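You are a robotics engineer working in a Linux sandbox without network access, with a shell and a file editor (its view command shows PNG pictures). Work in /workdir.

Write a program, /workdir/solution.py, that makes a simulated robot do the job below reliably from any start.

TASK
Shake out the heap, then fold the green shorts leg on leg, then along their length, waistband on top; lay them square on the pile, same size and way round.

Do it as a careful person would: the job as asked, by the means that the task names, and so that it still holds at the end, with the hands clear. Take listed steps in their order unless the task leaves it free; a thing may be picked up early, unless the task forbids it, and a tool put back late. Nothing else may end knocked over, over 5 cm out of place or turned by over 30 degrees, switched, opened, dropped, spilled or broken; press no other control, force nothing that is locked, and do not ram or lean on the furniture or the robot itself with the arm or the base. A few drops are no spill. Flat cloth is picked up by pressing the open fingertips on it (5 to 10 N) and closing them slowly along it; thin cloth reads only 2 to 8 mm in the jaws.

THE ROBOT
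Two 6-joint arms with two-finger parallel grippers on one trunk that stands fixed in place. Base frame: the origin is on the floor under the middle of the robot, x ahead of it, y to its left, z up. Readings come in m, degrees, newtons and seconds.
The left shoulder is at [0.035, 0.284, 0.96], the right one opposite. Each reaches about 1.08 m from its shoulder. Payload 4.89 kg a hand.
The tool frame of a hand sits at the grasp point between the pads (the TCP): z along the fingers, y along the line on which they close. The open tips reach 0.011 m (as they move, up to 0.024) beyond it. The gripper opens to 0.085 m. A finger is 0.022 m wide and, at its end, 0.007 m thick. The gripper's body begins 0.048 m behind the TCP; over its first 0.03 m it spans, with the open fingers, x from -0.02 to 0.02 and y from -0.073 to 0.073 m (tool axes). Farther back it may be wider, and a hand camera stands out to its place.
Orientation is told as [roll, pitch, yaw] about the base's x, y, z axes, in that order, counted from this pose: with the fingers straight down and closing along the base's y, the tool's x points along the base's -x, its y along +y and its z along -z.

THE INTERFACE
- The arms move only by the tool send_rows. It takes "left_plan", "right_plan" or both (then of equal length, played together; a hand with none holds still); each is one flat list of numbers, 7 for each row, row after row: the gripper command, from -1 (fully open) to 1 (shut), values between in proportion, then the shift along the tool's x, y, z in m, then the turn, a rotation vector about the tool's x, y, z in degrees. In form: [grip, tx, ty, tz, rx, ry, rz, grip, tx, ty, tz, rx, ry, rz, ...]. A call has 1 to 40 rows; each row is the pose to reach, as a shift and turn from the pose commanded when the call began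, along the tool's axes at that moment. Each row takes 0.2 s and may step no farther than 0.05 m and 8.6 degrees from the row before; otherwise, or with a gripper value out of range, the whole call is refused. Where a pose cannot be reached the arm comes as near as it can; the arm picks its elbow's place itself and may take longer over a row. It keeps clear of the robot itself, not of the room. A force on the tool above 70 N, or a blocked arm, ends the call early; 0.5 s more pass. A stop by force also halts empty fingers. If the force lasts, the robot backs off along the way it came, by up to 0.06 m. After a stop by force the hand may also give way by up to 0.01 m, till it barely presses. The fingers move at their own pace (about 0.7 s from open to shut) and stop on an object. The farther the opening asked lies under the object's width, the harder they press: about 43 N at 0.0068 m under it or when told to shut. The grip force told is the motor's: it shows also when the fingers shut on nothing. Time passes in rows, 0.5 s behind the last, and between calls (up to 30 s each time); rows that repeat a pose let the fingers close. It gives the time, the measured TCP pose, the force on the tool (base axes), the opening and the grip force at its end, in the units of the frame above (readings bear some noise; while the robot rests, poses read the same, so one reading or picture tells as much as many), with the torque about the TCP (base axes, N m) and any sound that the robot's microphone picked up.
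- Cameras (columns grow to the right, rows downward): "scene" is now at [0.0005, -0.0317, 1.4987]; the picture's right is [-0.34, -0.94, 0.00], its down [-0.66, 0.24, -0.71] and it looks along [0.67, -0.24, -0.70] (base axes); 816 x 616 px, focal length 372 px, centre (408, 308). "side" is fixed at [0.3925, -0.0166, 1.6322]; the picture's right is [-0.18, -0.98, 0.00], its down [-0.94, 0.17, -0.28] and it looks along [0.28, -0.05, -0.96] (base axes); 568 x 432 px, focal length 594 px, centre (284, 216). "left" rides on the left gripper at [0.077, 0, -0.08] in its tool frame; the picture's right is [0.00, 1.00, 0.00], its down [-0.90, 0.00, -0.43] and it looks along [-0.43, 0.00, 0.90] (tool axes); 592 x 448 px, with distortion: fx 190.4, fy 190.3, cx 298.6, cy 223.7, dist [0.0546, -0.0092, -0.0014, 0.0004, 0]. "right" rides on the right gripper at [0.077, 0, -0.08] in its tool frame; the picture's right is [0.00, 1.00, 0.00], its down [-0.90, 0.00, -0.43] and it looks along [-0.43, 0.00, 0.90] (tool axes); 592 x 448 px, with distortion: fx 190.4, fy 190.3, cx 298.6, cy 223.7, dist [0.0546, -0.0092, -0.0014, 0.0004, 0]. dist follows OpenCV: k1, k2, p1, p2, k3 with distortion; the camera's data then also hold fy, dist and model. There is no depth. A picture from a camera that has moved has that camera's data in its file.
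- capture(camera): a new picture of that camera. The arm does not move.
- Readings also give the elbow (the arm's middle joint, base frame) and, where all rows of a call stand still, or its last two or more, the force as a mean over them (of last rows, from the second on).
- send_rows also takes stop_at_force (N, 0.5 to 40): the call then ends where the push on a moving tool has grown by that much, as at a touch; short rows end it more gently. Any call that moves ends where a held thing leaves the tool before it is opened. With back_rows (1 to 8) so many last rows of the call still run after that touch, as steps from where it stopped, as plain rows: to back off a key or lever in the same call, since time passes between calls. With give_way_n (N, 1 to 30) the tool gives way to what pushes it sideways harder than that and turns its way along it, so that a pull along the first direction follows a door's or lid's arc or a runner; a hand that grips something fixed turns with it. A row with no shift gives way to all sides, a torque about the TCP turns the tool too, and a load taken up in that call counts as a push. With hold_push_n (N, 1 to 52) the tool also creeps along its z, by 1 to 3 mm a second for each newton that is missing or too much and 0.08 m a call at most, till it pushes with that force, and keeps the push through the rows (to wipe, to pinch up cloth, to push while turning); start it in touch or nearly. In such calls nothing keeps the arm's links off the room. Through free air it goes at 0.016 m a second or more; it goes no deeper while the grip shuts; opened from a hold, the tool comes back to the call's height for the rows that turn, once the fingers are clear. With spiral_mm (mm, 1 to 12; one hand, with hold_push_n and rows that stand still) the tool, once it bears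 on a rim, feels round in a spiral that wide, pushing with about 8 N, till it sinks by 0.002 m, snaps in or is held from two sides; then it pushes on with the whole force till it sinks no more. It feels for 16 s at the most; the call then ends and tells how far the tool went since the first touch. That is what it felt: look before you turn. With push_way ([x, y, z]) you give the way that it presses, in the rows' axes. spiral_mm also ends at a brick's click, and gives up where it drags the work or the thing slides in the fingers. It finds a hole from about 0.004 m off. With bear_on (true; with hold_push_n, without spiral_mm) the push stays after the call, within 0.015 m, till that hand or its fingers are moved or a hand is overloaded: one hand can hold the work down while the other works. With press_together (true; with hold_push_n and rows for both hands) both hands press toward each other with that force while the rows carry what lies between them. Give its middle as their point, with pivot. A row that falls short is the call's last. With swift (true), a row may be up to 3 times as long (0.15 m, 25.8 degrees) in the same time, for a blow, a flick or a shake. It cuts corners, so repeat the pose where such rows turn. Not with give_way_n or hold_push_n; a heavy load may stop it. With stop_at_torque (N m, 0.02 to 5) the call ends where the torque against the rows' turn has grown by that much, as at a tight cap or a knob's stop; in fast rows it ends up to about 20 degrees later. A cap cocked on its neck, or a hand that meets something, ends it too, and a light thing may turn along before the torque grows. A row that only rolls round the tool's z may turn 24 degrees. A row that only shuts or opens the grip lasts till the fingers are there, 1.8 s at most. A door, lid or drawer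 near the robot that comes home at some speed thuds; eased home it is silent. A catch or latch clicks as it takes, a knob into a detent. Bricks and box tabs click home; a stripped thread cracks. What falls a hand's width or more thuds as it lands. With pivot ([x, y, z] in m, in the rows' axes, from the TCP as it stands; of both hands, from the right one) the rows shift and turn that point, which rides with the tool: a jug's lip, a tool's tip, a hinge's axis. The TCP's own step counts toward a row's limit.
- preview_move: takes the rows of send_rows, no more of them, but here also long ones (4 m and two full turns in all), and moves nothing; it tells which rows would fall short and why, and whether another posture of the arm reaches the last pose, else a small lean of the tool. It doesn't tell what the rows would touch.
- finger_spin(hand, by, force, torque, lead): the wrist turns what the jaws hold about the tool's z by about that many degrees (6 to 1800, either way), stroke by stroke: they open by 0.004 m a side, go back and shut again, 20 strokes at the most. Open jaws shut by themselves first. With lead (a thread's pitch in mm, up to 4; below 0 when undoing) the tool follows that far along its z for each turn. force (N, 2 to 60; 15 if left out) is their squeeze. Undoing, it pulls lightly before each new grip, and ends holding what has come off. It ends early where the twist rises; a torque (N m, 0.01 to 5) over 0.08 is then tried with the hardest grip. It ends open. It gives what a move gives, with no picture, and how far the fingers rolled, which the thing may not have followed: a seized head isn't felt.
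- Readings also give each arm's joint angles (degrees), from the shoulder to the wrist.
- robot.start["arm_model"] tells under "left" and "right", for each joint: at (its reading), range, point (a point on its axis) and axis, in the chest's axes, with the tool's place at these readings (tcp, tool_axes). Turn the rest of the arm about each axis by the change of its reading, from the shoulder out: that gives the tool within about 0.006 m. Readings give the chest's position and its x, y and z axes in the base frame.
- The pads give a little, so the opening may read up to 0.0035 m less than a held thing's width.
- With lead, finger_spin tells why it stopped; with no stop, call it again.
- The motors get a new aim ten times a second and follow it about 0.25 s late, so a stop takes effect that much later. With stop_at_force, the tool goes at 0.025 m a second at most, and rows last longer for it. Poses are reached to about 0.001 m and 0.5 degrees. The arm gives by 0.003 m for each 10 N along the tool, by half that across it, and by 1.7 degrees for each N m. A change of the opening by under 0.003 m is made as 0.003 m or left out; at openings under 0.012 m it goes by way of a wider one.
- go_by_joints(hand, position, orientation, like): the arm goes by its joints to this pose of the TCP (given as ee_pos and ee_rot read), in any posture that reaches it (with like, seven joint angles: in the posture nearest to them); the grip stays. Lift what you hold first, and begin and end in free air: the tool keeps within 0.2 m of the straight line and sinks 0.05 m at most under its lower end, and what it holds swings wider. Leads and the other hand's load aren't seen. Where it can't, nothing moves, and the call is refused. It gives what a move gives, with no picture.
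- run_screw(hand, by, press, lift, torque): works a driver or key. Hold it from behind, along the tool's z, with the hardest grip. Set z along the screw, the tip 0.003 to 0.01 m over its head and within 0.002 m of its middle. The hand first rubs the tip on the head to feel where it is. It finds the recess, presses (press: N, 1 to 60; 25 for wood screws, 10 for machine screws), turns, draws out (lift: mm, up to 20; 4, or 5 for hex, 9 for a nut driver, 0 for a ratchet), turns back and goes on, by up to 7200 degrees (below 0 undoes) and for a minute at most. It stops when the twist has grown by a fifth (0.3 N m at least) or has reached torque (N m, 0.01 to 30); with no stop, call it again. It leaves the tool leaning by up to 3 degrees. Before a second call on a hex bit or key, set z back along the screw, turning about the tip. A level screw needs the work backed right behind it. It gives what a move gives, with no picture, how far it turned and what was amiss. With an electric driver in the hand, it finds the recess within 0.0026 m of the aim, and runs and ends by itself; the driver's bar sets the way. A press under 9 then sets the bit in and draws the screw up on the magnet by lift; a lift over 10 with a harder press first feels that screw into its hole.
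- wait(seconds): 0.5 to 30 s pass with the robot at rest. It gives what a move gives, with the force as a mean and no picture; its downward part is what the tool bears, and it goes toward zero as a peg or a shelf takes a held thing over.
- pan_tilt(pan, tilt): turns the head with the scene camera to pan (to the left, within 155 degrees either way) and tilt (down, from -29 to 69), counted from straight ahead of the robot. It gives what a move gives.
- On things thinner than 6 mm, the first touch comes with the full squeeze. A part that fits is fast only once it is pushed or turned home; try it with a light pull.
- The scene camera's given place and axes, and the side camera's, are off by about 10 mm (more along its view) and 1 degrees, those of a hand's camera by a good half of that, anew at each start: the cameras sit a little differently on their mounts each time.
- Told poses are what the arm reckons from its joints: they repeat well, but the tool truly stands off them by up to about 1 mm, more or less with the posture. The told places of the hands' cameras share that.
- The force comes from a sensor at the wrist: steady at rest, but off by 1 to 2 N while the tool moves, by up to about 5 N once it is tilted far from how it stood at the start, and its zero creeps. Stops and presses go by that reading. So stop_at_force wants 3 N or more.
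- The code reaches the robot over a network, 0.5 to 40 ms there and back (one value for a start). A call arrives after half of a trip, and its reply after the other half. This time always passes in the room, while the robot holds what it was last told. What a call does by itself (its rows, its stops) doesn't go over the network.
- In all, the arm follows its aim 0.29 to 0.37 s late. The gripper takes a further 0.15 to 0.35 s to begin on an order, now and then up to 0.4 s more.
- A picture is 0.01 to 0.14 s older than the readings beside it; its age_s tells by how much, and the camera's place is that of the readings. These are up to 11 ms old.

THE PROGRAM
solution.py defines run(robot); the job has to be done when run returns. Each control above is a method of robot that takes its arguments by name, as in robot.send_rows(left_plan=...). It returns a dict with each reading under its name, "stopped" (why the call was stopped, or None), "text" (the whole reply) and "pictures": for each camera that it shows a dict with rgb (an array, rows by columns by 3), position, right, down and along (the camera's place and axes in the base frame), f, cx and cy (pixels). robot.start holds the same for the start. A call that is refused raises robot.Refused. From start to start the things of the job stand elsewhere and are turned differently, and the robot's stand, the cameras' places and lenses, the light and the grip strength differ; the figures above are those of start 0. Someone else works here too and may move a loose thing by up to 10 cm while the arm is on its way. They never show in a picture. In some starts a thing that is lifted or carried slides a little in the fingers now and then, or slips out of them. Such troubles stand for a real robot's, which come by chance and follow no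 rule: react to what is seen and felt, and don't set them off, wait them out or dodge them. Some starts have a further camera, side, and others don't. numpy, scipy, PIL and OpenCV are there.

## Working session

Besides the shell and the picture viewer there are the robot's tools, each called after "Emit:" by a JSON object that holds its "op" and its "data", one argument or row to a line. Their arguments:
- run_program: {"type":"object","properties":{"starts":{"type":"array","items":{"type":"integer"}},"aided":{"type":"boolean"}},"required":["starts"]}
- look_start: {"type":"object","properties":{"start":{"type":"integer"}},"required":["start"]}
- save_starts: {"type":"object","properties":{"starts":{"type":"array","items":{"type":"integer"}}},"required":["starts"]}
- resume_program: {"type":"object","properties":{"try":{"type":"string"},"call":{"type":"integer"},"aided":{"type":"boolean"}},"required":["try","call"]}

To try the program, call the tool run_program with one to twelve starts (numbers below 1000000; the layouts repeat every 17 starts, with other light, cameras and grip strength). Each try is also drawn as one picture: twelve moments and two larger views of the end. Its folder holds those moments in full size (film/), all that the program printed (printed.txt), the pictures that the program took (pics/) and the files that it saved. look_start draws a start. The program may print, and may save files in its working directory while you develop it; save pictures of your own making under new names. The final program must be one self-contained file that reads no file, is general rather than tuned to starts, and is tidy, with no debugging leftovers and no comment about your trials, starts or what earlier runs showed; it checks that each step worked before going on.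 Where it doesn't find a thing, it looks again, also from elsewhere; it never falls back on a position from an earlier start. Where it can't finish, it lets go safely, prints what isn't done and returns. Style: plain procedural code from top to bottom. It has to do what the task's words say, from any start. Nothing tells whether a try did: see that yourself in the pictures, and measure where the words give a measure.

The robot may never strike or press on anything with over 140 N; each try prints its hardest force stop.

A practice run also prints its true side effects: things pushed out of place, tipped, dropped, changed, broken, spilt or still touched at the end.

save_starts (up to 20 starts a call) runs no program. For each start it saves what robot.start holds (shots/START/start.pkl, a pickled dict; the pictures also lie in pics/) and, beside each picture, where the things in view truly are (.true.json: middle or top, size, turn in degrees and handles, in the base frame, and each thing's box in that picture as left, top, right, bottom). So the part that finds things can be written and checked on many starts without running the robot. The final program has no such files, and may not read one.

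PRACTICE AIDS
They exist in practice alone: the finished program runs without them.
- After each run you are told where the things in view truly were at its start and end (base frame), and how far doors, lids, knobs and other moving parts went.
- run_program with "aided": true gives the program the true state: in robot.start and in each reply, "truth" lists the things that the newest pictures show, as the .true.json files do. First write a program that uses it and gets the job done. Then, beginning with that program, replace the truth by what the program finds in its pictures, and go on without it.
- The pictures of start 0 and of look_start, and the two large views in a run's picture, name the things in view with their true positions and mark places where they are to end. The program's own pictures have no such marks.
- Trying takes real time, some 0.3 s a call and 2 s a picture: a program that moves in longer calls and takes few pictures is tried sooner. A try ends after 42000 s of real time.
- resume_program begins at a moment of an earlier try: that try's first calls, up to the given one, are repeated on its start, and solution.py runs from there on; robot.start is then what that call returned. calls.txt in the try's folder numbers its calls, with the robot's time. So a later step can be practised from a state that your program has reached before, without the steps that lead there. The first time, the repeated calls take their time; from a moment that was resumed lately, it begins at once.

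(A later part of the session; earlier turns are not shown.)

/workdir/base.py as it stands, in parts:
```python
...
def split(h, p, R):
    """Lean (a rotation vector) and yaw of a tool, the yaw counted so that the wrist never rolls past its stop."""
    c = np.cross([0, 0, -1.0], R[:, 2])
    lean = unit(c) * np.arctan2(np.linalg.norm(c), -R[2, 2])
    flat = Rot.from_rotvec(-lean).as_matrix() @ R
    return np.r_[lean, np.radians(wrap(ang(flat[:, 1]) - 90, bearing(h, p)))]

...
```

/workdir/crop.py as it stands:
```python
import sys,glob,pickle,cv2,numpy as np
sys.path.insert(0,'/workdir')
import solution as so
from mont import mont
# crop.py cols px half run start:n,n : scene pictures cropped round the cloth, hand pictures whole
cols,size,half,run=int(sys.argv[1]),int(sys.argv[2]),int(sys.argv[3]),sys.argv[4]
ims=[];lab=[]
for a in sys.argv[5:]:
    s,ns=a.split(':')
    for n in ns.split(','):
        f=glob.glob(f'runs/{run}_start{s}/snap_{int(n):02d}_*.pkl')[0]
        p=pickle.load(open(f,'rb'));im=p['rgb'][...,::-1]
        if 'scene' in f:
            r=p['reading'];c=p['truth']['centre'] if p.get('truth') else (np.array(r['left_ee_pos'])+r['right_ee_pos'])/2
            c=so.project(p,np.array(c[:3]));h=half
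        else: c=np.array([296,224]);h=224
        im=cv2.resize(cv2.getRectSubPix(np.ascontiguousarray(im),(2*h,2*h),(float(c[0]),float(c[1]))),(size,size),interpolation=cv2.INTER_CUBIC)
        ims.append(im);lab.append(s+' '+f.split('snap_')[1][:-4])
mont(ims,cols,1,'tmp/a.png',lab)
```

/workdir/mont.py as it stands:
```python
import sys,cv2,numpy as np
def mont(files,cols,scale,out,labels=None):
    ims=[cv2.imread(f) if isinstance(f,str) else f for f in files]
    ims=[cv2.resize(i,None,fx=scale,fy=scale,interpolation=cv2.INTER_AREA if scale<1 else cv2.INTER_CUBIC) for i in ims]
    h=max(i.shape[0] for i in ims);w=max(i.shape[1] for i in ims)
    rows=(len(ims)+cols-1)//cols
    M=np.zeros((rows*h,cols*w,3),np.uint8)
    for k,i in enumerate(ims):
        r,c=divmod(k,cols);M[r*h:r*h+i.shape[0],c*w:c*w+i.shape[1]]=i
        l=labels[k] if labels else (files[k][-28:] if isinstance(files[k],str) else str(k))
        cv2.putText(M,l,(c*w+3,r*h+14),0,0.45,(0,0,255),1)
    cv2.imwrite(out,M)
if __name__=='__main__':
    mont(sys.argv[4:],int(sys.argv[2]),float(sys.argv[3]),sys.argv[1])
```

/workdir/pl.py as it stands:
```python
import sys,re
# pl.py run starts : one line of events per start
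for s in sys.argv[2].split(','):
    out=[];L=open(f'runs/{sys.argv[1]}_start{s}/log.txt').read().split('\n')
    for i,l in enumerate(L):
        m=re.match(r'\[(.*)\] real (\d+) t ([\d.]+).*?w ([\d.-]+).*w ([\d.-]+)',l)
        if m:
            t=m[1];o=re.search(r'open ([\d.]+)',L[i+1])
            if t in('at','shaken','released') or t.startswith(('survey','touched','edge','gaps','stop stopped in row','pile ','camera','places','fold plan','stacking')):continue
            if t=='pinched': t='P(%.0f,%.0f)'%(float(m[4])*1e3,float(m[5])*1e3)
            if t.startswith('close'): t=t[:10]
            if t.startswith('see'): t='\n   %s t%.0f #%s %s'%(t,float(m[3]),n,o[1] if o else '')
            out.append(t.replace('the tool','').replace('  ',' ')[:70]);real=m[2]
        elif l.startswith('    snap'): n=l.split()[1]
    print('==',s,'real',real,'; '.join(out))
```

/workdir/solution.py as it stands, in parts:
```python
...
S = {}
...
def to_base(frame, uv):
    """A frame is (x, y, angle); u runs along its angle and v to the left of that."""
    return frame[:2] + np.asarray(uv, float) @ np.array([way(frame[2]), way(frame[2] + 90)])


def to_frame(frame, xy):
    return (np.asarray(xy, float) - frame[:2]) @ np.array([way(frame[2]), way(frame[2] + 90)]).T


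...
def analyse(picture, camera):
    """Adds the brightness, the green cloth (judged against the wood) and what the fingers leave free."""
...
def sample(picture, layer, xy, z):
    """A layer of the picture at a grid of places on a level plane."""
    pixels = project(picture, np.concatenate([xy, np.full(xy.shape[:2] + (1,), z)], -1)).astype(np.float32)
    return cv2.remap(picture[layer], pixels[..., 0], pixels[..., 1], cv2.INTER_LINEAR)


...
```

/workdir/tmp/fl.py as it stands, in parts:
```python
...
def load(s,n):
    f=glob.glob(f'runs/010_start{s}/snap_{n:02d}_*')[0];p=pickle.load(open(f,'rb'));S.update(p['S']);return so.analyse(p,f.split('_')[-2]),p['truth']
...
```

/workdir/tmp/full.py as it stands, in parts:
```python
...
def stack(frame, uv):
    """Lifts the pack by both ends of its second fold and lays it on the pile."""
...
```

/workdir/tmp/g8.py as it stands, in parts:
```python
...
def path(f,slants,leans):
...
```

```bash
cd /workdir; cat mock3.py; cat src/y_dry.py
```

```text
"""Kinematic stand-in with drawn pictures: checks crashes, row limits, reach, arm gap."""
import sys,copy,pickle,glob,importlib,io,os,collections
import numpy as np,cv2
from scipy.spatial.transform import Rotation as Rot
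sys.path.insert(0,'/workdir')
import solution as so
from solution import S,to_base,way
RUN={0:'006_start0',1:'006_start1',2:'006_start2',3:'006_start3',4:'006_start4',5:'006_start5',6:'006_start6',7:'006_start7',8:'006_start8',9:'006_start9',10:'007_start27',11:'006_start11',12:'007_start29',13:'007_start30',14:'007_start31',15:'006_start15',16:'007_start33'}
FLAT=np.array([[0,.195],[0,-.195],[.275,-.277],[.46,-.29],[.475,-.02],[.27,0],[.475,.02],[.46,.29],[.275,.277]])*[-1,1]
HEAP=np.array([[-.13,0],[-.02,-.13],[.11,-.08],[.06,.12],[-.05,.07]])
u,v=np.meshgrid(np.arange(592),np.arange(448))
RAYS=cv2.undistortPoints(np.stack([u,v],-1).reshape(-1,1,2).astype(np.float32),np.array([[190.4,0,298.6],[0,190.3,223.7],[0,0,1]]),np.array([0.0546,-0.0092,-0.0014,0.0004,0])).reshape(448,592,2)
np.set_printoptions(precision=2,suppress=True)
class Mock:
    class Refused(Exception): pass
    def __init__(s,i):
        s.start=pickle.load(open(f'/workdir/shots/{i}/start.pkl','rb'))
        s.r=copy.deepcopy(s.start); s.r['pictures']={};s.calls=0;s.stage='survey';s.bad=collections.defaultdict(float)
        s.real=[pickle.load(open(glob.glob(f'/workdir/runs/{RUN[i]}/snap_0%d_*'%k)[0],'rb')) for k in (1,2,3)]
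        s.lean=collections.defaultdict(float);s.shape=None;s.seam=None
    def send_rows(s,left_plan=None,right_plan=None,swift=False,**kw):
        s.calls+=1;s.r['stopped']=None
        for h,pl in (('left',left_plan),('right',right_plan)):
            if pl is None: continue
            a=np.reshape(pl,(-1,7));assert 1<=len(a)<=40
            p0=np.array(s.r[h+'_ee_pos']);R0=Rot.from_euler('xyz',s.r[h+'_ee_rot'],degrees=True).as_matrix()@so.DOWN;lp,lR=p0,R0
            for row in a:
                assert -1<=row[0]<=1
                p=p0+R0@row[1:4];R=R0@Rot.from_rotvec(row[4:],degrees=True).as_matrix();k=3 if swift else 1
                assert np.linalg.norm(p-lp)<=0.05*k and np.degrees(Rot.from_matrix(lR.T@R).magnitude())<=8.6*k,(s.stage,np.linalg.norm(p-lp))
                lp,lR=p,R
                if 'stop_at_force' in kw and p[2]<.752: p[2]=.751;s.r['stopped']='force'
                s.r[h+'_ee_pos']=list(p.round(4));s.r[h+'_ee_rot']=list(Rot.from_matrix(R@so.DOWN).as_euler('xyz',degrees=True).round(1))
                old=S['reading'];S['reading']=s.r;ps=so.pose_of(h);room=so.posture(h,ps)[0];S['reading']=old
                if room<-.004 and room<s.bad.get((s.stage,h),(0,))[0]: s.bad[s.stage,h]=(round(float(room),3),ps.round(2).tolist())
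                if s.r['stopped']: break
            s.r[h+'_gripper_width']=max((1-row[0])/2*0.085,0.004)
            s.lean[s.stage,h]=max(s.lean[s.stage,h],np.hypot(*ps[4:]))
        s.r['time']+=len(a)*0.2+0.5
        return copy.deepcopy(s.r)
    def pan_tilt(s,pan,tilt): return copy.deepcopy(s.r)
    def capture(s,camera):
        if s.real: return {'pictures':{camera:s.real.pop(0)}}
        if camera=='scene':
            p=dict(s.start['pictures']['left']);p.update(position=np.array([0,0,1.5]),right=np.array([0,-1.,0]),down=np.array([-.707,0,-.707]),along=np.array([.707,0,-.707]))
        else:
            R=Rot.from_euler('xyz',s.r[camera+'_ee_rot'],degrees=True).as_matrix()@so.DOWN
            p=dict(s.start['pictures'][camera]);p.update(position=np.array(s.r[camera+'_ee_pos'])+R@[.077,0,-.08],right=R@[0,1,0],down=R@[-.9026,0,-.4305],along=R@[-.4305,0,.9026])
        d=p['along']+RAYS[...,:1]*p['right']+RAYS[...,1:]*p['down'];d[...,2]=np.minimum(d[...,2],-1e-3)
        im=np.zeros((448,592,3),np.float32)+[200,170,118]
        for poly,z,seam in ((s.shape,.746,s.seam),(to_base(s.pile,so.PACK),.78,None)):
            if poly is None: continue
            xy=p['position'][:2]+d[...,:2]*((z-p['position'][2])/d[...,2:])
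            m=np.zeros((2000,2000),np.float32);px=lambda q:((q+[0,1])*1000).round().astype(np.int32)
            cv2.fillPoly(m,[px(poly)],1);k=np.ones_like(m)
            if seam is not None: cv2.line(k,*map(tuple,px(seam).tolist()),.85,3)
            q=((xy+[0,1])*1000).astype(np.float32)
            a=cv2.remap(m,q[...,0],q[...,1],1)[...,None];im=im*(1-a)+a*np.array([70,115,80])*cv2.remap(k,q[...,0],q[...,1],1)[...,None]
        p['rgb']=im.astype(np.uint8)
        return {'pictures':{camera:p}}
COL={'spread':(200,200,200),'lay_flat':(0,160,0),'fold_leg_on_leg':(255,0,0)};IMS=[]
HALF=FLAT[[1,2,3,4,5]];HALF=np.vstack([HALF,[0,0]])
def trial(i,variant,seed=0,verbose=False):
    importlib.reload(so);global S;S=so.S
    m=Mock(i);rng=np.random.default_rng(seed+100*i);last={'n':0};times=collections.Counter();shapes=[];piles=[];gaps=collections.defaultdict(lambda:1)
    def log(t):
        if verbose or t.startswith(('trouble','gaps','short','stacking','fold plan')): print("   ",m.stage," ".join(t.split())[:330])
        if t.startswith('pushed'):
            m.pile=m.pile+np.r_[np.array(t[8:-1].split(),float),0];piles.append(m.pile.copy())
    so.log=log;so.keep=lambda *a:None;so.dev_begin=lambda:S.update(rounds=1,variant=variant,span=.57,spreads=4);so.dev_waist=lambda e,r:e;so.dev_corners=lambda c:0
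    so.hanging_length=lambda h:0.6
    ft=so.find_things
    def find_things(*a):
        m.pile,heap=ft(*a);m.shape=heap+HEAP;return m.pile.copy(),heap
    so.find_things=find_things
    bp=so.best_place
    def best_place(*a):
        f,c=bp(*a)
        if m.stage=='take_lowest_point': m.shape=to_base(f,[[-.03,0],[.1,-.07],[.25,-.05],[.25,.05],[.1,.07]]);m.seam=None
        return f,c
    so.best_place=best_place
    rt=so.route
    def route(*a):
        rows=rt(*a)
        if rows: gaps[m.stage]=min(gaps[m.stage],*[so.arm_gap(r) for r in rows])
        return rows
    so.route=route
    def wrap(name,after,before=None):
        fn=getattr(so,name)
        def w(*a):
            if before: before()
            old=m.stage;m.stage=name;t=m.r['time'];r=fn(*a);m.stage=old;times[name]+=round(m.r['time']-t)
            after(r)
            if name in COL: shapes.append((COL[name],m.shape))
            return r
        setattr(so,name,w)
    def spread():
        last['n']+=1;f=S['flat']
        if last['n']<3:
            side=rng.choice([-1,1]);m.shape=to_base(f,[[-.02,side*.1],[-.2,side*.24],[-.4,side*.2],[-.4,-side*.2],[-.25,-side*.15]]);m.seam=None;return
        f=np.r_[to_base(f,[rng.uniform(-.08,-.01),rng.uniform(-.03,.03)]),f[2]+rng.uniform(-12,12)]
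        m.shape=to_base(f,[[0,.19],[0,-.19],[-.25,-.23],[-.33,0],[-.25,.23]]);m.seam=to_base(f,[[-.034,.2],[-.034,-.2]])
    def flat(_): f=S['flat'];m.shape=to_base(f,FLAT);m.seam=to_base(f,[[-.034,.2],[-.034,-.2]])
    def half(_): m.shape=to_base(S['flat'],HALF);m.seam=None
    def gone(_): m.shape=None
    def none(r): pass
    for n,a in (('survey',none),('open_up',none),('take_lowest_point',none),('lay_flat',flat),('fold_leg_on_leg',half),('slide_pile',none),('fold_onto_pile',gone)): wrap(n,a)
    wrap('spread',none,spread)
    m.stage='look'
    so.run(m)
    print(i,variant,'t',round(m.r['time']),'calls',m.calls,list(times.values()),'flat',S['flat'].round(2),'aside %.2f'%np.linalg.norm(S['aside']),'offset',S['offset'].round(2),'gaps',{k[:8]:round(float(g),2) for k,g in gaps.items() if g<.05})
    for k,b in m.bad.items():
        if b[0]<-.015: print('      ',k,b)
    im=np.full((270,340,3),255,np.uint8);px=lambda q:np.c_[(1.1-q[:,1])*200,(1.35-q[:,0])*200].astype(np.int32)
    for n,o in S['edges']: cv2.polylines(im,[px(np.array([n*o+2*n[::-1]*[1,-1],n*o-2*n[::-1]*[1,-1]]))],False,(0,0,255))
    cv2.fillPoly(im,[px(to_base(S['pile'],so.PACK))],(0,100,0))
    for p in piles[:-1]: cv2.polylines(im,[px(to_base(p,so.MIDDLE+so.BOARD*[[1,1],[1,-1],[-1,-1],[-1,1]]))],True,(0,200,255))
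    for c,q in shapes: cv2.polylines(im,[px(q)],True,c)
    for h in so.HANDS: cv2.circle(im,tuple(px(so.BASE[h][None])[0].tolist()),200,(150,200,200))
    cv2.putText(im,str(i),(5,15),0,.5,(0,0,0));IMS.append(im)
if __name__=='__main__':
    for i in map(int,sys.argv[1].split(',')):
        for vv in sys.argv[2].split(','): trial(i,vv,int(sys.argv[3]) if len(sys.argv)>3 else 0,len(sys.argv)>4)
    from mont import mont
    mont(IMS,5,1,'tmp/a.png')

_play = play
def play(paths, again=6, **options):
    t = S["reading"]["time"]
    r = _play(paths, again, **options)
    miss = max(np.linalg.norm(pose_of(h)[:3] - paths[h][-1][0][:3]) for h in paths)
    n = len(next(iter(paths.values())))
    slow = S["reading"]["time"] - t - 0.2 * n - 0.5
    if (miss > 0.004 or slow > 1.5) and not options: log("miss %.3f slow %.1f gap %.2f %s" % (miss, slow, arm_gap({h: pose_of(h) for h in HANDS}), S["reading"]["text"][:300].replace("\n", " ")))
    return r
def pinch(poses, opening, force=7, hover=0.1):
    go(with_other({h: moved(h, pose, [0, 0, hover]) for h, pose in poses.items()}), opening={h: opening for h in poses})
    go(poses)
    log("drypinch gap %.2f" % arm_gap({h: pose_of(h) for h in HANDS}))
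    take("scene")
def stretch(longest): return longest
def check_hold(): pass
def fold_and_stack():
    global take
    FLAT=np.array([[0,.195],[0,-.195],[.275,-.277],[.46,-.29],[.475,-.02],[.27,0],[.475,.02],[.46,.29],[.275,.277]])*[-1,1]
    HALF=np.vstack([FLAT[[1,2,3,4,5]],[0,0]])
    slide_pile(S["aside"], 0.03)
    table = S["table"]; f = S["flat"]; real = take
    take = lambda c: None
    S["table"] = table + 0.07
    lay_flat({h: to_base(f, [-0.04, 0.19 * SIDE[h]]) for h in HANDS})
    take = lambda c: real(c) if c == "scene" else None
    fold_leg_on_leg(resample(to_base(f, FLAT[::-1]), 0.004))
    S["table"] = table; take = real
    half = resample(HALF[::-1], 0.004)
    slide_pile(stacking_offset(np.array([[5., 5.]])) * 0.6, 0.015)
    keep_pile = S["pile"]
    S["pile"] = S["pile"] + np.r_[stacking_offset(to_base(f, half)) - S["offset"], 0]
    S["table"] = table + 0.07
    take = lambda c: None
    fold_onto_pile(f, half)
    S["table"] = table; take = real; S["pile"] = keep_pile
    while np.linalg.norm(S["offset"]) > 0.02:
        S["offset"] = S["offset"] + push_pile(-S["offset"])
    look_at_pile()
    log("end")
```

```bash
cd /workdir; python pl.py 016 0,1,3,4,7,10 | cut -c1-260; for s in 0 1 3 4 7 10; do ls runs/016_start$s | grep snap | sed 's/snap_//;s/.pkl//' | tail -22 | tr '\n' ' '; echo; done
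```

```text
== 0 real 6806 layout 0 variant t; 
  see heap t29 #7 0.19; P(7,85); hang 0.675; P(6,5); hang 0.625; P(3,5); stretched 0.561 2.0; spread; 
  see spread t106 #14 0.62; waist 0.98 error [0.016 0.01 ]; corners [[0.0, 0.01], [0.004, -0.001]]; P(5,6); stretched 0.325 1.8; 
  see flat 0.217 t147 #17 0.9; corners [[0.013, 0.0], [0.007, 0.01]]; P(4,5); folded; 
  see half [0.933 0.087 6.298] [0.196 0.265 0.29 ] 0.116 t171 #22 0.5; pushed [ 0.006 -0.18 ]; 
  see half [0.934 0.083 5.559] [0.195 0.267 0.292] 0.117 t192 #26 0.5; P(7,8); stretched 0.221 0.7; pack up; over pile; on pile; 
  see stacked [-0.005 -0.309] [0.292 0.12 ] t224 #32 0.39; pushed [-0.008 0.183]; 
  see stacked [-0.002 -0.306] [0.3  0.117] t238 #34 0.39; end
== 1 real 6770 layout 1 variant ngy; pushed [0.039 0.145]; 
  see heap t40 #8 0.19; P(6,85); hang 0.565; P(5,4); hang 0.630; P(4,4); stretched 0.569 1.2; spread; 
  see spread t110 #15 0.71; waist 0.98 error [0.004 0.003]; corners [[0.002, 0.001], [-0.0, 0.004]]; P(5,3); stretched 0.317 1.2; 
  see flat 0.211 t147 #18 0.92; corners [[-0.001, -0.002], [-0.01, 0.008]]; P(6,3); folded; 
  see half [0.942 0.146 3.225] [0.152 0.232 0.279] 0.092 t173 #23 0.4; pushed [-0.06 -0.223]; 
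  see half [0.942 0.145 2.947] [0.153 0.232 0.278] 0.093 t192 #27 0.4; P(8,8); stretched 0.168 0.9; pack up; over pile; on pile; 
  see stacked [-0.003 -0.302] [0.287 0.017] t219 #33 0.28; pushed [0.022 0.083]; 
  see stacked [-0.046 -0.3 ] [0.286 0.359] t230 #35 0.28; end
== 3 real 7385 layout 3 variant trg; pushed [-0.036 0.197]; 
  see heap t43 #8 0.19; P(5,85); hang 0.680; P(5,6); hang 0.560; P(3,4); stretched 0.529 1.8; spread; 
  see spread t119 #15 0.67; waist 0.99 error [0.013 0.002]; corners [[0.002, 0.005], [0.0, -0.0]]; P(6,4); stretched 0.319 1.7; 
  see flat 0.195 t157 #18 0.82; corners [[-0.002, -0.007], [-0.009, 0.002]]; P(7,4); stretched 0.296 1.2; 
  see flat 0.199 t188 #20 0.83; corners [[-0.001, -0.007], [-0.006, 0.005]]; P(7,6); folded; 
  see half [0.966 0.067 0.  ] [0.185 0.262 0.293] 0.115 t212 #25 0.49; pushed [-0.001 -0.227]; 
  see half [0.966 0.067 0.  ] [0.188 0.263 0.294] 0.117 t232 #29 0.49; P(9,11); stretched 0.210 2.2; pack up; over pile; on pile; 
  see stacked [-0.016 -0.308] [0.275 0.01 ] t260 #35 0.31; pushed [0.038 0.026]; 
  see stacked [-0.018 -0.305] [0.273 0.011] t268 #37 0.31; end
== 4 real 6882 layout 4 variant tn; 
  see heap t32 #7 0.19; P(8,85); hang 0.500; P(6,6); hang 0.590; P(7,4); stretched 0.521 2.9; spread; 
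  see spread t102 #14 0.58; waist 0.94 error [0.008 0.008]; corners [[0.005, 0.0], [0.002, 0.001]]; P(4,4); stretched 0.334 0.2; 
  see flat 0.201 t142 #17 0.83; corners [[-0.003, -0.002], [0.0, -0.008]]; P(6,4); folded; 
  see half [ 0.844 0.134 19.19 ] [0.174 0.237 0.257] 0.103 t167 #22 0; pushed [ 0.149 -0.063]; 
  see half [ 0.843 0.135 19.776] [0.174 0.237 0.258] 0.103 t186 #26 0; P(6,5); stretched 0.188 0.8; pack up; over pile; on pile; 
  see stacked [-0.009 -0.305] [0.291 0.035] t217 #32 0.29; pushed [-0.154 0.059]; 
  see stacked [-0.006 -0.298] [0.289 0.044] t233 #34 0.29; end
== 7 real 7407 layout 7 variant tgy; pushed [-0.06  0.191]; 
  see heap t43 #8 0.19; P(8,85); hang 0.590; P(6,6); hang 0.605; P(7,3); stretched 0.568 1.7; spread; 
  see spread t126 #15 0.43; no waist; P(4,3); stretched 0.570 1.6; spread; 
  see spread t154 #18 0.64; waist 1.00 error [0.003 0.002]; corners [[0.0, -0.001], [0.002, 0.002]]; P(5,4); stretched 0.318 0.7; 
  see flat 0.210 t194 #21 0.89; corners [[-0.006, -0.006], [0.006, 0.013]]; P(5,4); folded; 
  see half [ 0.969 0.098 -1.591] [0.17 0.238 0.261] 0.103 t218 #26 0.; pushed [-0.017 -0.28 ]; 
  see half [ 0.967 0.098 -1.296] [0.17 0.237 0.262] 0.102 t240 #30 0.; P(8,7); stretched 0.181 1.3; pack up; over pile; on pile; 
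  see stacked [-0.011 -0.308] [0.274 0.017] t270 #36 0.28; pushed [0.086 0.074]; 
  see stacked [-0.016 -0.302] [0.272 0.026] t280 #38 0.28; end
== 10 real 7629 layout 10 variant tvr; pushed [-0.018 0.098]; 
  see heap t45 #8 0.19; P(85,9); hang 0.300; P(5,7); hang 0.615; P(4,7); stretched 0.569 2.0; spread; 
  see spread t122 #15 0.53; no waist; P(4,3); stretched 0.570 0.8; spread; 
  see spread t151 #18 0.68; waist 0.95 error [0.019 0.015]; corners [[-0.003, 0.013], [-0.002, -0.0]]; P(6,3); stretched 0.321 1.0; 
  see flat 0.214 t190 #21 0.9; corners [[-0.001, 0.004], [-0.005, 0.006]]; P(8,4); folded; 
  see half [ 0.802 -0.054 18.726] [0.163 0.249 0.271] 0.103 t215 #26 ; pushed [ 0.042 -0.238]; 
  see half [ 0.804 -0.055 18.41 ] [0.165 0.249 0.272] 0.103 t235 #30 ; P(4,8); stretched 0.203 1.0; pack up; over pile; on pile; 
  see stacked [ 0.001 -0.307] [0.307 0.006] t264 #36 0.3; pushed [-0.025 0.143]; 
  see stacked [ 0.001 -0.307] [0.308 0.009] t276 #38 0.3; end
13_scene_spread 14_right_released 15_left_released 16_scene_shaken 17_left_released 18_scene_pinched 19_left_pinched 20_right_pinched 21_left_released 22_scene_released 23_left_stacking 24_left_pushed 25_left_pile 26_scene_pile 27_scene_stretched 28_left_stretched 29_scene_pack 30_scene_over 31_left_released 32_scene_released 33_left_pushed 34_scene_pushed 
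14_scene_spread 15_left_released 16_left_released 17_scene_shaken 18_left_released 19_scene_pinched 20_left_pinched 21_right_pinched 22_left_released 23_scene_released 24_left_stacking 25_left_pushed 26_left_pile 27_scene_pile 28_scene_stretched 29_left_stretched 30_scene_pack 31_scene_over 32_left_released 33_scene_released 34_left_pushed 35_scene_pushed 
16_left_released 17_scene_shaken 18_left_released 19_scene_shaken 20_left_released 21_scene_pinched 22_left_pinched 23_right_pinched 24_left_released 25_scene_released 26_left_stacking 27_left_pushed 28_left_pile 29_scene_pile 30_scene_stretched 31_left_stretched 32_scene_pack 33_scene_over 34_left_released 35_scene_released 36_left_pushed 37_scene_pushed 
13_scene_spread 14_right_released 15_left_released 16_scene_shaken 17_left_released 18_scene_pinched 19_left_pinched 20_right_pinched 21_left_released 22_scene_released 23_left_stacking 24_left_pushed 25_left_pile 26_scene_pile 27_scene_stretched 28_left_stretched 29_scene_pack 30_scene_over 31_left_released 32_scene_released 33_left_pushed 34_scene_pushed 
17_scene_spread 18_left_released 19_left_released 20_scene_shaken 21_left_released 22_scene_pinched 23_left_pinched 24_right_pinched 25_left_released 26_scene_released 27_left_stacking 28_left_pushed 29_left_pile 30_scene_pile 31_scene_stretched 32_left_stretched 33_scene_pack 34_scene_over 35_left_released 36_scene_released 37_left_pushed 38_scene_pushed 
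17_scene_spread 18_right_released 19_left_released 20_scene_shaken 21_left_released 22_scene_pinched 23_left_pinched 24_right_pinched 25_left_released 26_scene_released 27_left_stacking 28_left_pushed 29_left_pile 30_scene_pile 31_scene_stretched 32_left_stretched 33_scene_pack 34_scene_over 35_left_released 36_scene_released 37_left_pushed 38_scene_pushed 
```

```bash
cd /workdir; python tv.py 4 400 016 0:17,21,25,31p 3:20,24,28,34p 7:21,25,29,35p
```

```text
(no output)
```

View /workdir/tmp/a.png

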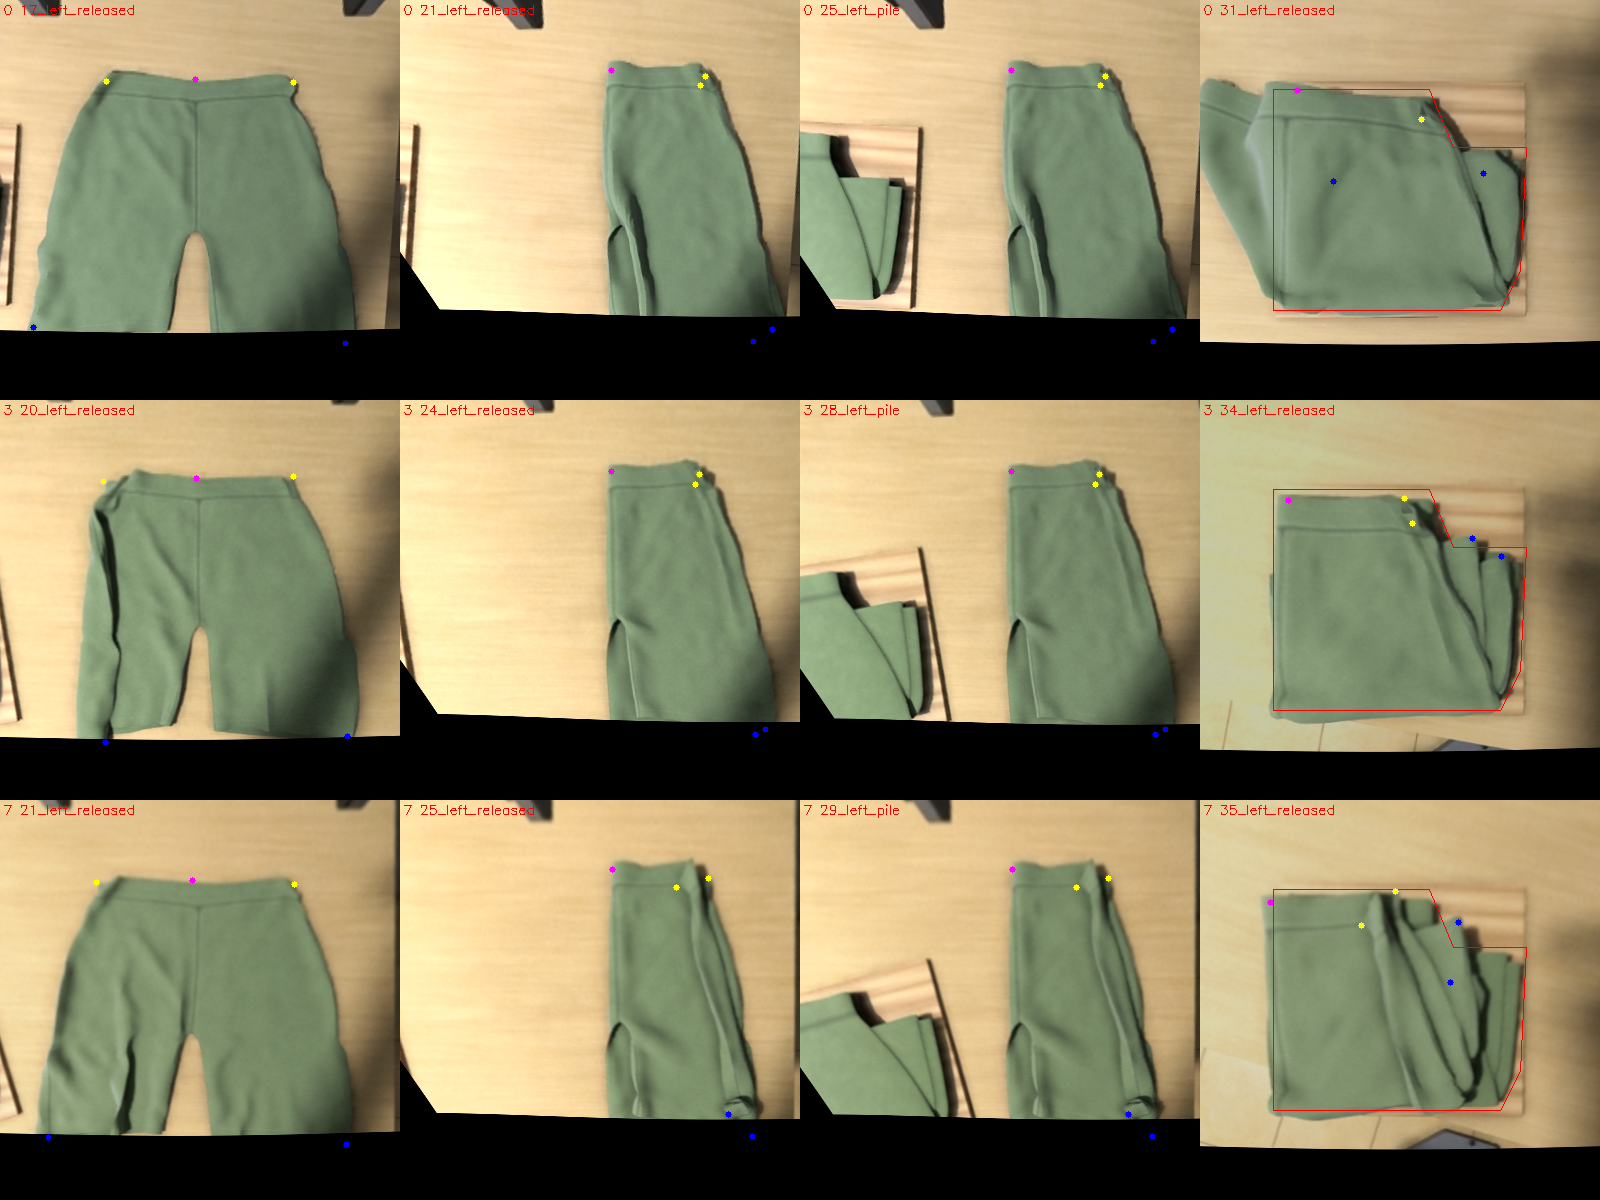

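```bash
cd /workdir; cat > wz.py <<'EOF'
import sys,glob,pickle,cv2,numpy as np
sys.path.insert(0,'/workdir')
import solution as so
from mont import mont
# wz.py cols px run start:n,n : zoom on the waist
cols,size,run=int(sys.argv[1]),int(sys.argv[2]),sys.argv[3]
ims=[];lab=[]
for a in sys.argv[4:]:
    s,ns=a.split(':')
    for n in ns.split(','):
        f=glob.glob(f'runs/{run}_start{s}/snap_{int(n):02d}_*.pkl')[0]
        p=pickle.load(open(f,'rb'));S=p['S'];so.S.update(S);p=so.analyse(p,f.split('_')[3])
        t=p['truth'];W=np.array(t['own_corners'])[2:,:2];fr=np.r_[W.mean(0),S['flat'][2]];z=S['table']+.006
        k=size/.46
        uv=np.stack(np.meshgrid(.05-np.arange(int(.17*k))/k,.23-np.arange(size)/k,indexing='ij'),-1)
        xy=so.to_base(fr,uv)
        im=so.sample(p,'rgb',xy,z)[...,::-1].astype(np.float32)
        g=np.median(im[so.sample(p,'green',xy,z)>.5])
        im=np.clip(im*130/g,0,255).astype(np.uint8).copy()
        for q in W: u,v=so.to_frame(fr,q);cv2.circle(im,(int((.23-v)*k),int((.05-u)*k)),2,(0,255,255),-1)
        ims.append(im);lab.append(s+' '+n+' %.3f z %s'%(np.linalg.norm(W[0]-W[1]),[round(c[2]-.74,3) for c in t['own_corners'][2:]]))
mont(ims,cols,1,'tmp/a.png',lab)
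EOF
python wz.py 2 640 016 0:15,17 1:16,18 3:16,18 4:15,17 7:19,21 10:19,21
```

```text
(no output)
```

View /workdir/tmp/a.png

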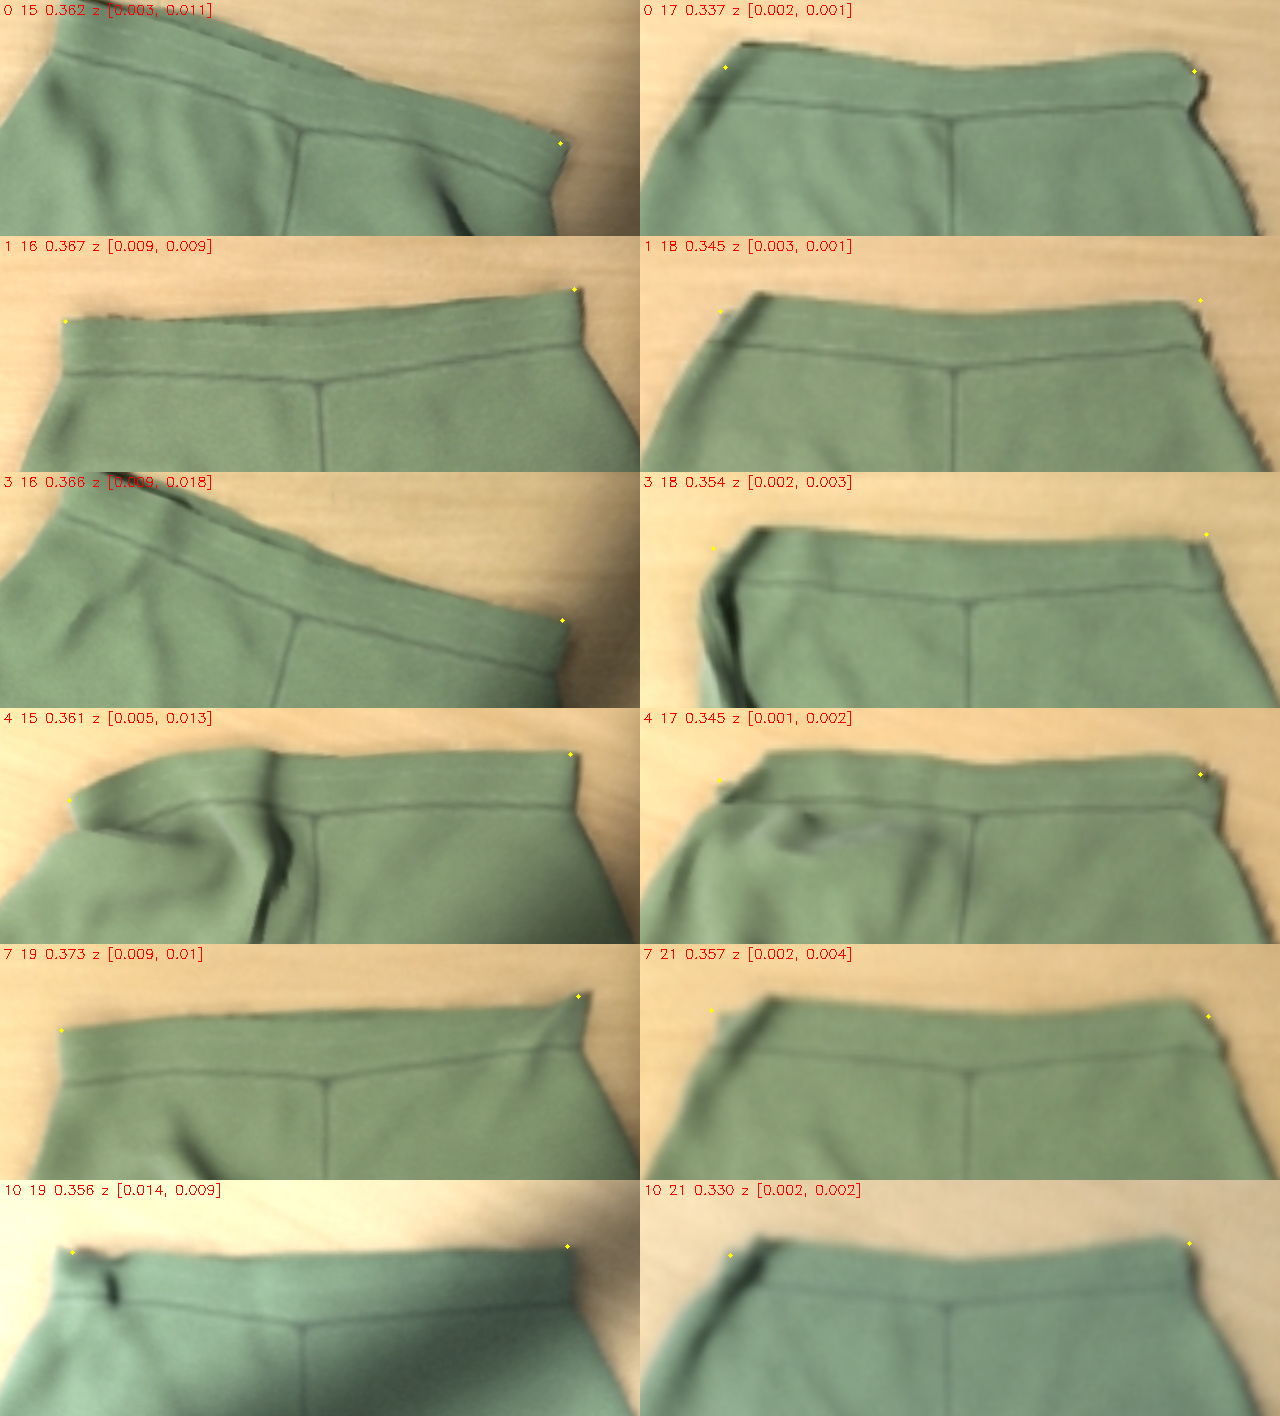

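```bash
cd /workdir; for s in 2 14 16 0 3; do echo == $s; grep -h "^\[survey\|^\[places" runs/016_start$s/log.txt | sed 's/\] real.*//' | cut -c1-330; grep -h -A1 "^\[spread\]\|^\[stretched" runs/016_start$s/log.txt | head -5 | sed 's/ f \[[^]]*\]//g; s/ corners.*//' | cut -c1-230; done; python crop.py 4 380 170 016 2:13,14 14:13,14 16:13,14 0:12,13
```

```text
== 2
[survey level 0.77 pile [ 0.635  0.531 -7.49 ] edges [(0, 1.27), (180, -0.51), (-90, 0.32)] work [ 0.77821019 -0.06311945]
[places [(8.0, [0.95, 0.13, 10.0]), (7.5, [0.92, -0.02, 0.0]), (4.7, [0.94, 0.02, 0.0]), (3.4, [0.95, 0.05, 0.0]), (2.9, [0.96, 0.08, 0.0])]
[stretched 0.567 2.8] real 4267 t 112.7 | l [0.704, 0.364, 1.34, 69.98, 14.751, -1.825] w 0.0036 | r [0.703, -0.207, 1.349, -70.144, 23.161, 8.584] w 0.0060
    H [[0.713, 0.368, 1.316], [0.686, -0.024, 0.947]] W [[0.693, -0.175, 1.335], [0.726, 0.007, 1.066]] neck [0.706, -0.128, 1.185] open 0.19 top 1.345
--
[spread] real 4492 t 118.8 | l [0.504, 0.353, 0.868, 70.152, 15.103, 0.133] w 0.0036 | r [0.505, -0.192, 0.867, -69.813, 15.452, -0.134] w 0.0060
    H [[0.513, 0.358, 0.844], [0.784, -0.022, 0.744]] W [[0.494, -0.161, 0.85], [0.691, 0.012, 0.771]] neck [0.574, -0.126, 0.746] open 0.38 top 0.872
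== 14
[survey level 0.75 pile [0.632 0.659 8.114] edges [(0, 1.3), (180, -0.55), (-90, 0.18)] work [0.78603434 0.12327217]
[places [(5.2, [0.97, 0.14, 5.0]), (4.0, [0.98, 0.11, 0.0]), (3.0, [0.99, 0.14, 0.0]), (2.8, [0.99, 0.15, 0.0]), (3.0, [0.99, 0.15, 0.0])]
[stretched 0.570 1.9] real 4033 t 104.5 | l [0.734, 0.434, 1.344, 70.096, 14.77, 0.986] w 0.0045 | r [0.729, -0.14, 1.346, -70.161, 28.099, 10.806] w 0.0026
    H [[0.756, 0.453, 1.239], [0.734, -0.105, 1.34]] W [[0.744, 0.147, 0.959], [0.746, 0.474, 1.132]] neck [0.721, 0.32, 1.043] open 0.16 top 1.348
--
[spread] real 4249 t 110.7 | l [0.533, 0.425, 0.868, 69.773, 14.883, 0.006] w 0.0045 | r [0.534, -0.126, 0.867, -70.002, 15.236, -0.476] w 0.0019
    H [[0.581, 0.451, 0.783], [0.509, -0.093, 0.844]] W [[0.802, 0.164, 0.748], [0.663, 0.477, 0.759]] neck [0.731, 0.311, 0.746] open 0.5 top 0.866
== 16
[survey level 0.77 pile [ 0.639  0.703 -8.09 ] edges [(0, 1.36), (180, -0.57), (-90, 0.16)] work [0.76412473 0.09334994]
[places [(6.2, [0.99, 0.11, 0.0]), (4.4, [0.99, 0.13, 0.0]), (3.7, [0.99, 0.15, 0.0]), (3.6, [0.99, 0.16, 0.0]), (3.8, [0.99, 0.16, 0.0])]
[stretched 0.569 1.4] real 3827 t 99.9 | l [0.735, 0.443, 1.342, -54.998, 14.512, 1.3] w 0.0053 | r [0.728, -0.13, 1.351, 54.798, 27.968, 11.439] w 0.0032
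    H [[0.749, 0.442, 1.288], [0.724, -0.138, 1.342]] W [[0.749, 0.166, 0.985], [0.763, 0.482, 1.184]] neck [0.742, 0.333, 1.079] open 0.2 top 1.353
--
[spread] real 4114 t 107.8 | l [0.535, 0.434, 0.868, -55.03, 15.354, 0.035] w 0.0053 | r [0.534, -0.116, 0.868, 55.008, 14.828, -0.292] w 0.0032
    H [[0.555, 0.434, 0.815], [0.527, -0.125, 0.862]] W [[0.764, 0.182, 0.741], [0.629, 0.487, 0.752]] neck [0.727, 0.333, 0.741] open 0.46 top 0.874
== 0
[survey level 0.75 pile [0.487 0.718 2.087] edges [(1, 1.17), (-179, -0.39), (-89, 0.28)] work [ 0.71222597 -0.08300253]
[places [(0.3, [0.91, 0.09, 5.0]), (1.3, [0.92, 0.12, 5.0]), (1.5, [0.93, 0.15, 5.0]), (1.6, [0.92, 0.16, 5.0]), (1.8, [0.92, 0.17, 5.0])]
[stretched 0.561 2.0] real 3882 t 94.1 | l [0.636, 0.347, 1.341, 74.869, 4.553, -0.402] w 0.0032 | r [0.68, -0.214, 1.346, -64.927, 14.299, 4.346] w 0.0052
    H [[0.641, 0.365, 1.318], [0.729, -0.167, 1.303]] W [[0.657, -0.184, 0.978], [0.691, 0.155, 0.937]] neck [0.613, -0.011, 0.964] open 0.17 top 1.346
--
[spread] real 4081 t 100.3 | l [0.433, 0.319, 0.866, 74.973, 14.821, 1.355] w 0.0032 | r [0.478, -0.217, 0.867, -65.373, 14.839, 1.136] w 0.0048
    H [[0.443, 0.337, 0.844], [0.537, -0.179, 0.824]] W [[0.724, -0.192, 0.743], [0.8, 0.162, 0.751]] neck [0.77, -0.019, 0.742] open 0.58 top 0.867
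== 3
[survey level 0.77 pile [ 0.496  0.529 10.254] edges [(0, 1.22), (180, -0.46), (-90, 0.3)] work [ 0.68325649 -0.05624108]
[places [(5.9, [0.9, -0.03, 0.0]), (3.7, [0.92, 0.0, 0.0]), (2.6, [0.92, 0.03, 0.0]), (2.2, [0.93, 0.05, 0.0]), (2.1, [0.94, 0.08, 0.0])]
[stretched 0.529 1.8] real 4140 t 105.9 | l [0.689, 0.345, 1.342, 70.092, 9.782, -0.871] w 0.0023 | r [0.681, -0.187, 1.347, -69.847, 18.787, 6.569] w 0.0047
    H [[0.682, 0.365, 1.324], [0.694, -0.173, 1.224]] W [[0.709, -0.219, 1.031], [0.725, 0.119, 0.94]] neck [0.711, -0.041, 0.98] open 0.14 top 1.349
--
[spread] real 4394 t 112.8 | l [0.484, 0.336, 0.868, 69.653, 14.856, 0.199] w 0.0023 | r [0.485, -0.174, 0.866, -70.31, 15.295, -0.429] w 0.0043
    H [[0.479, 0.356, 0.849], [0.515, -0.172, 0.744]] W [[0.729, -0.229, 0.747], [0.839, 0.12, 0.758]] neck [0.781, -0.05, 0.742] open 0.61 top 0.869
```

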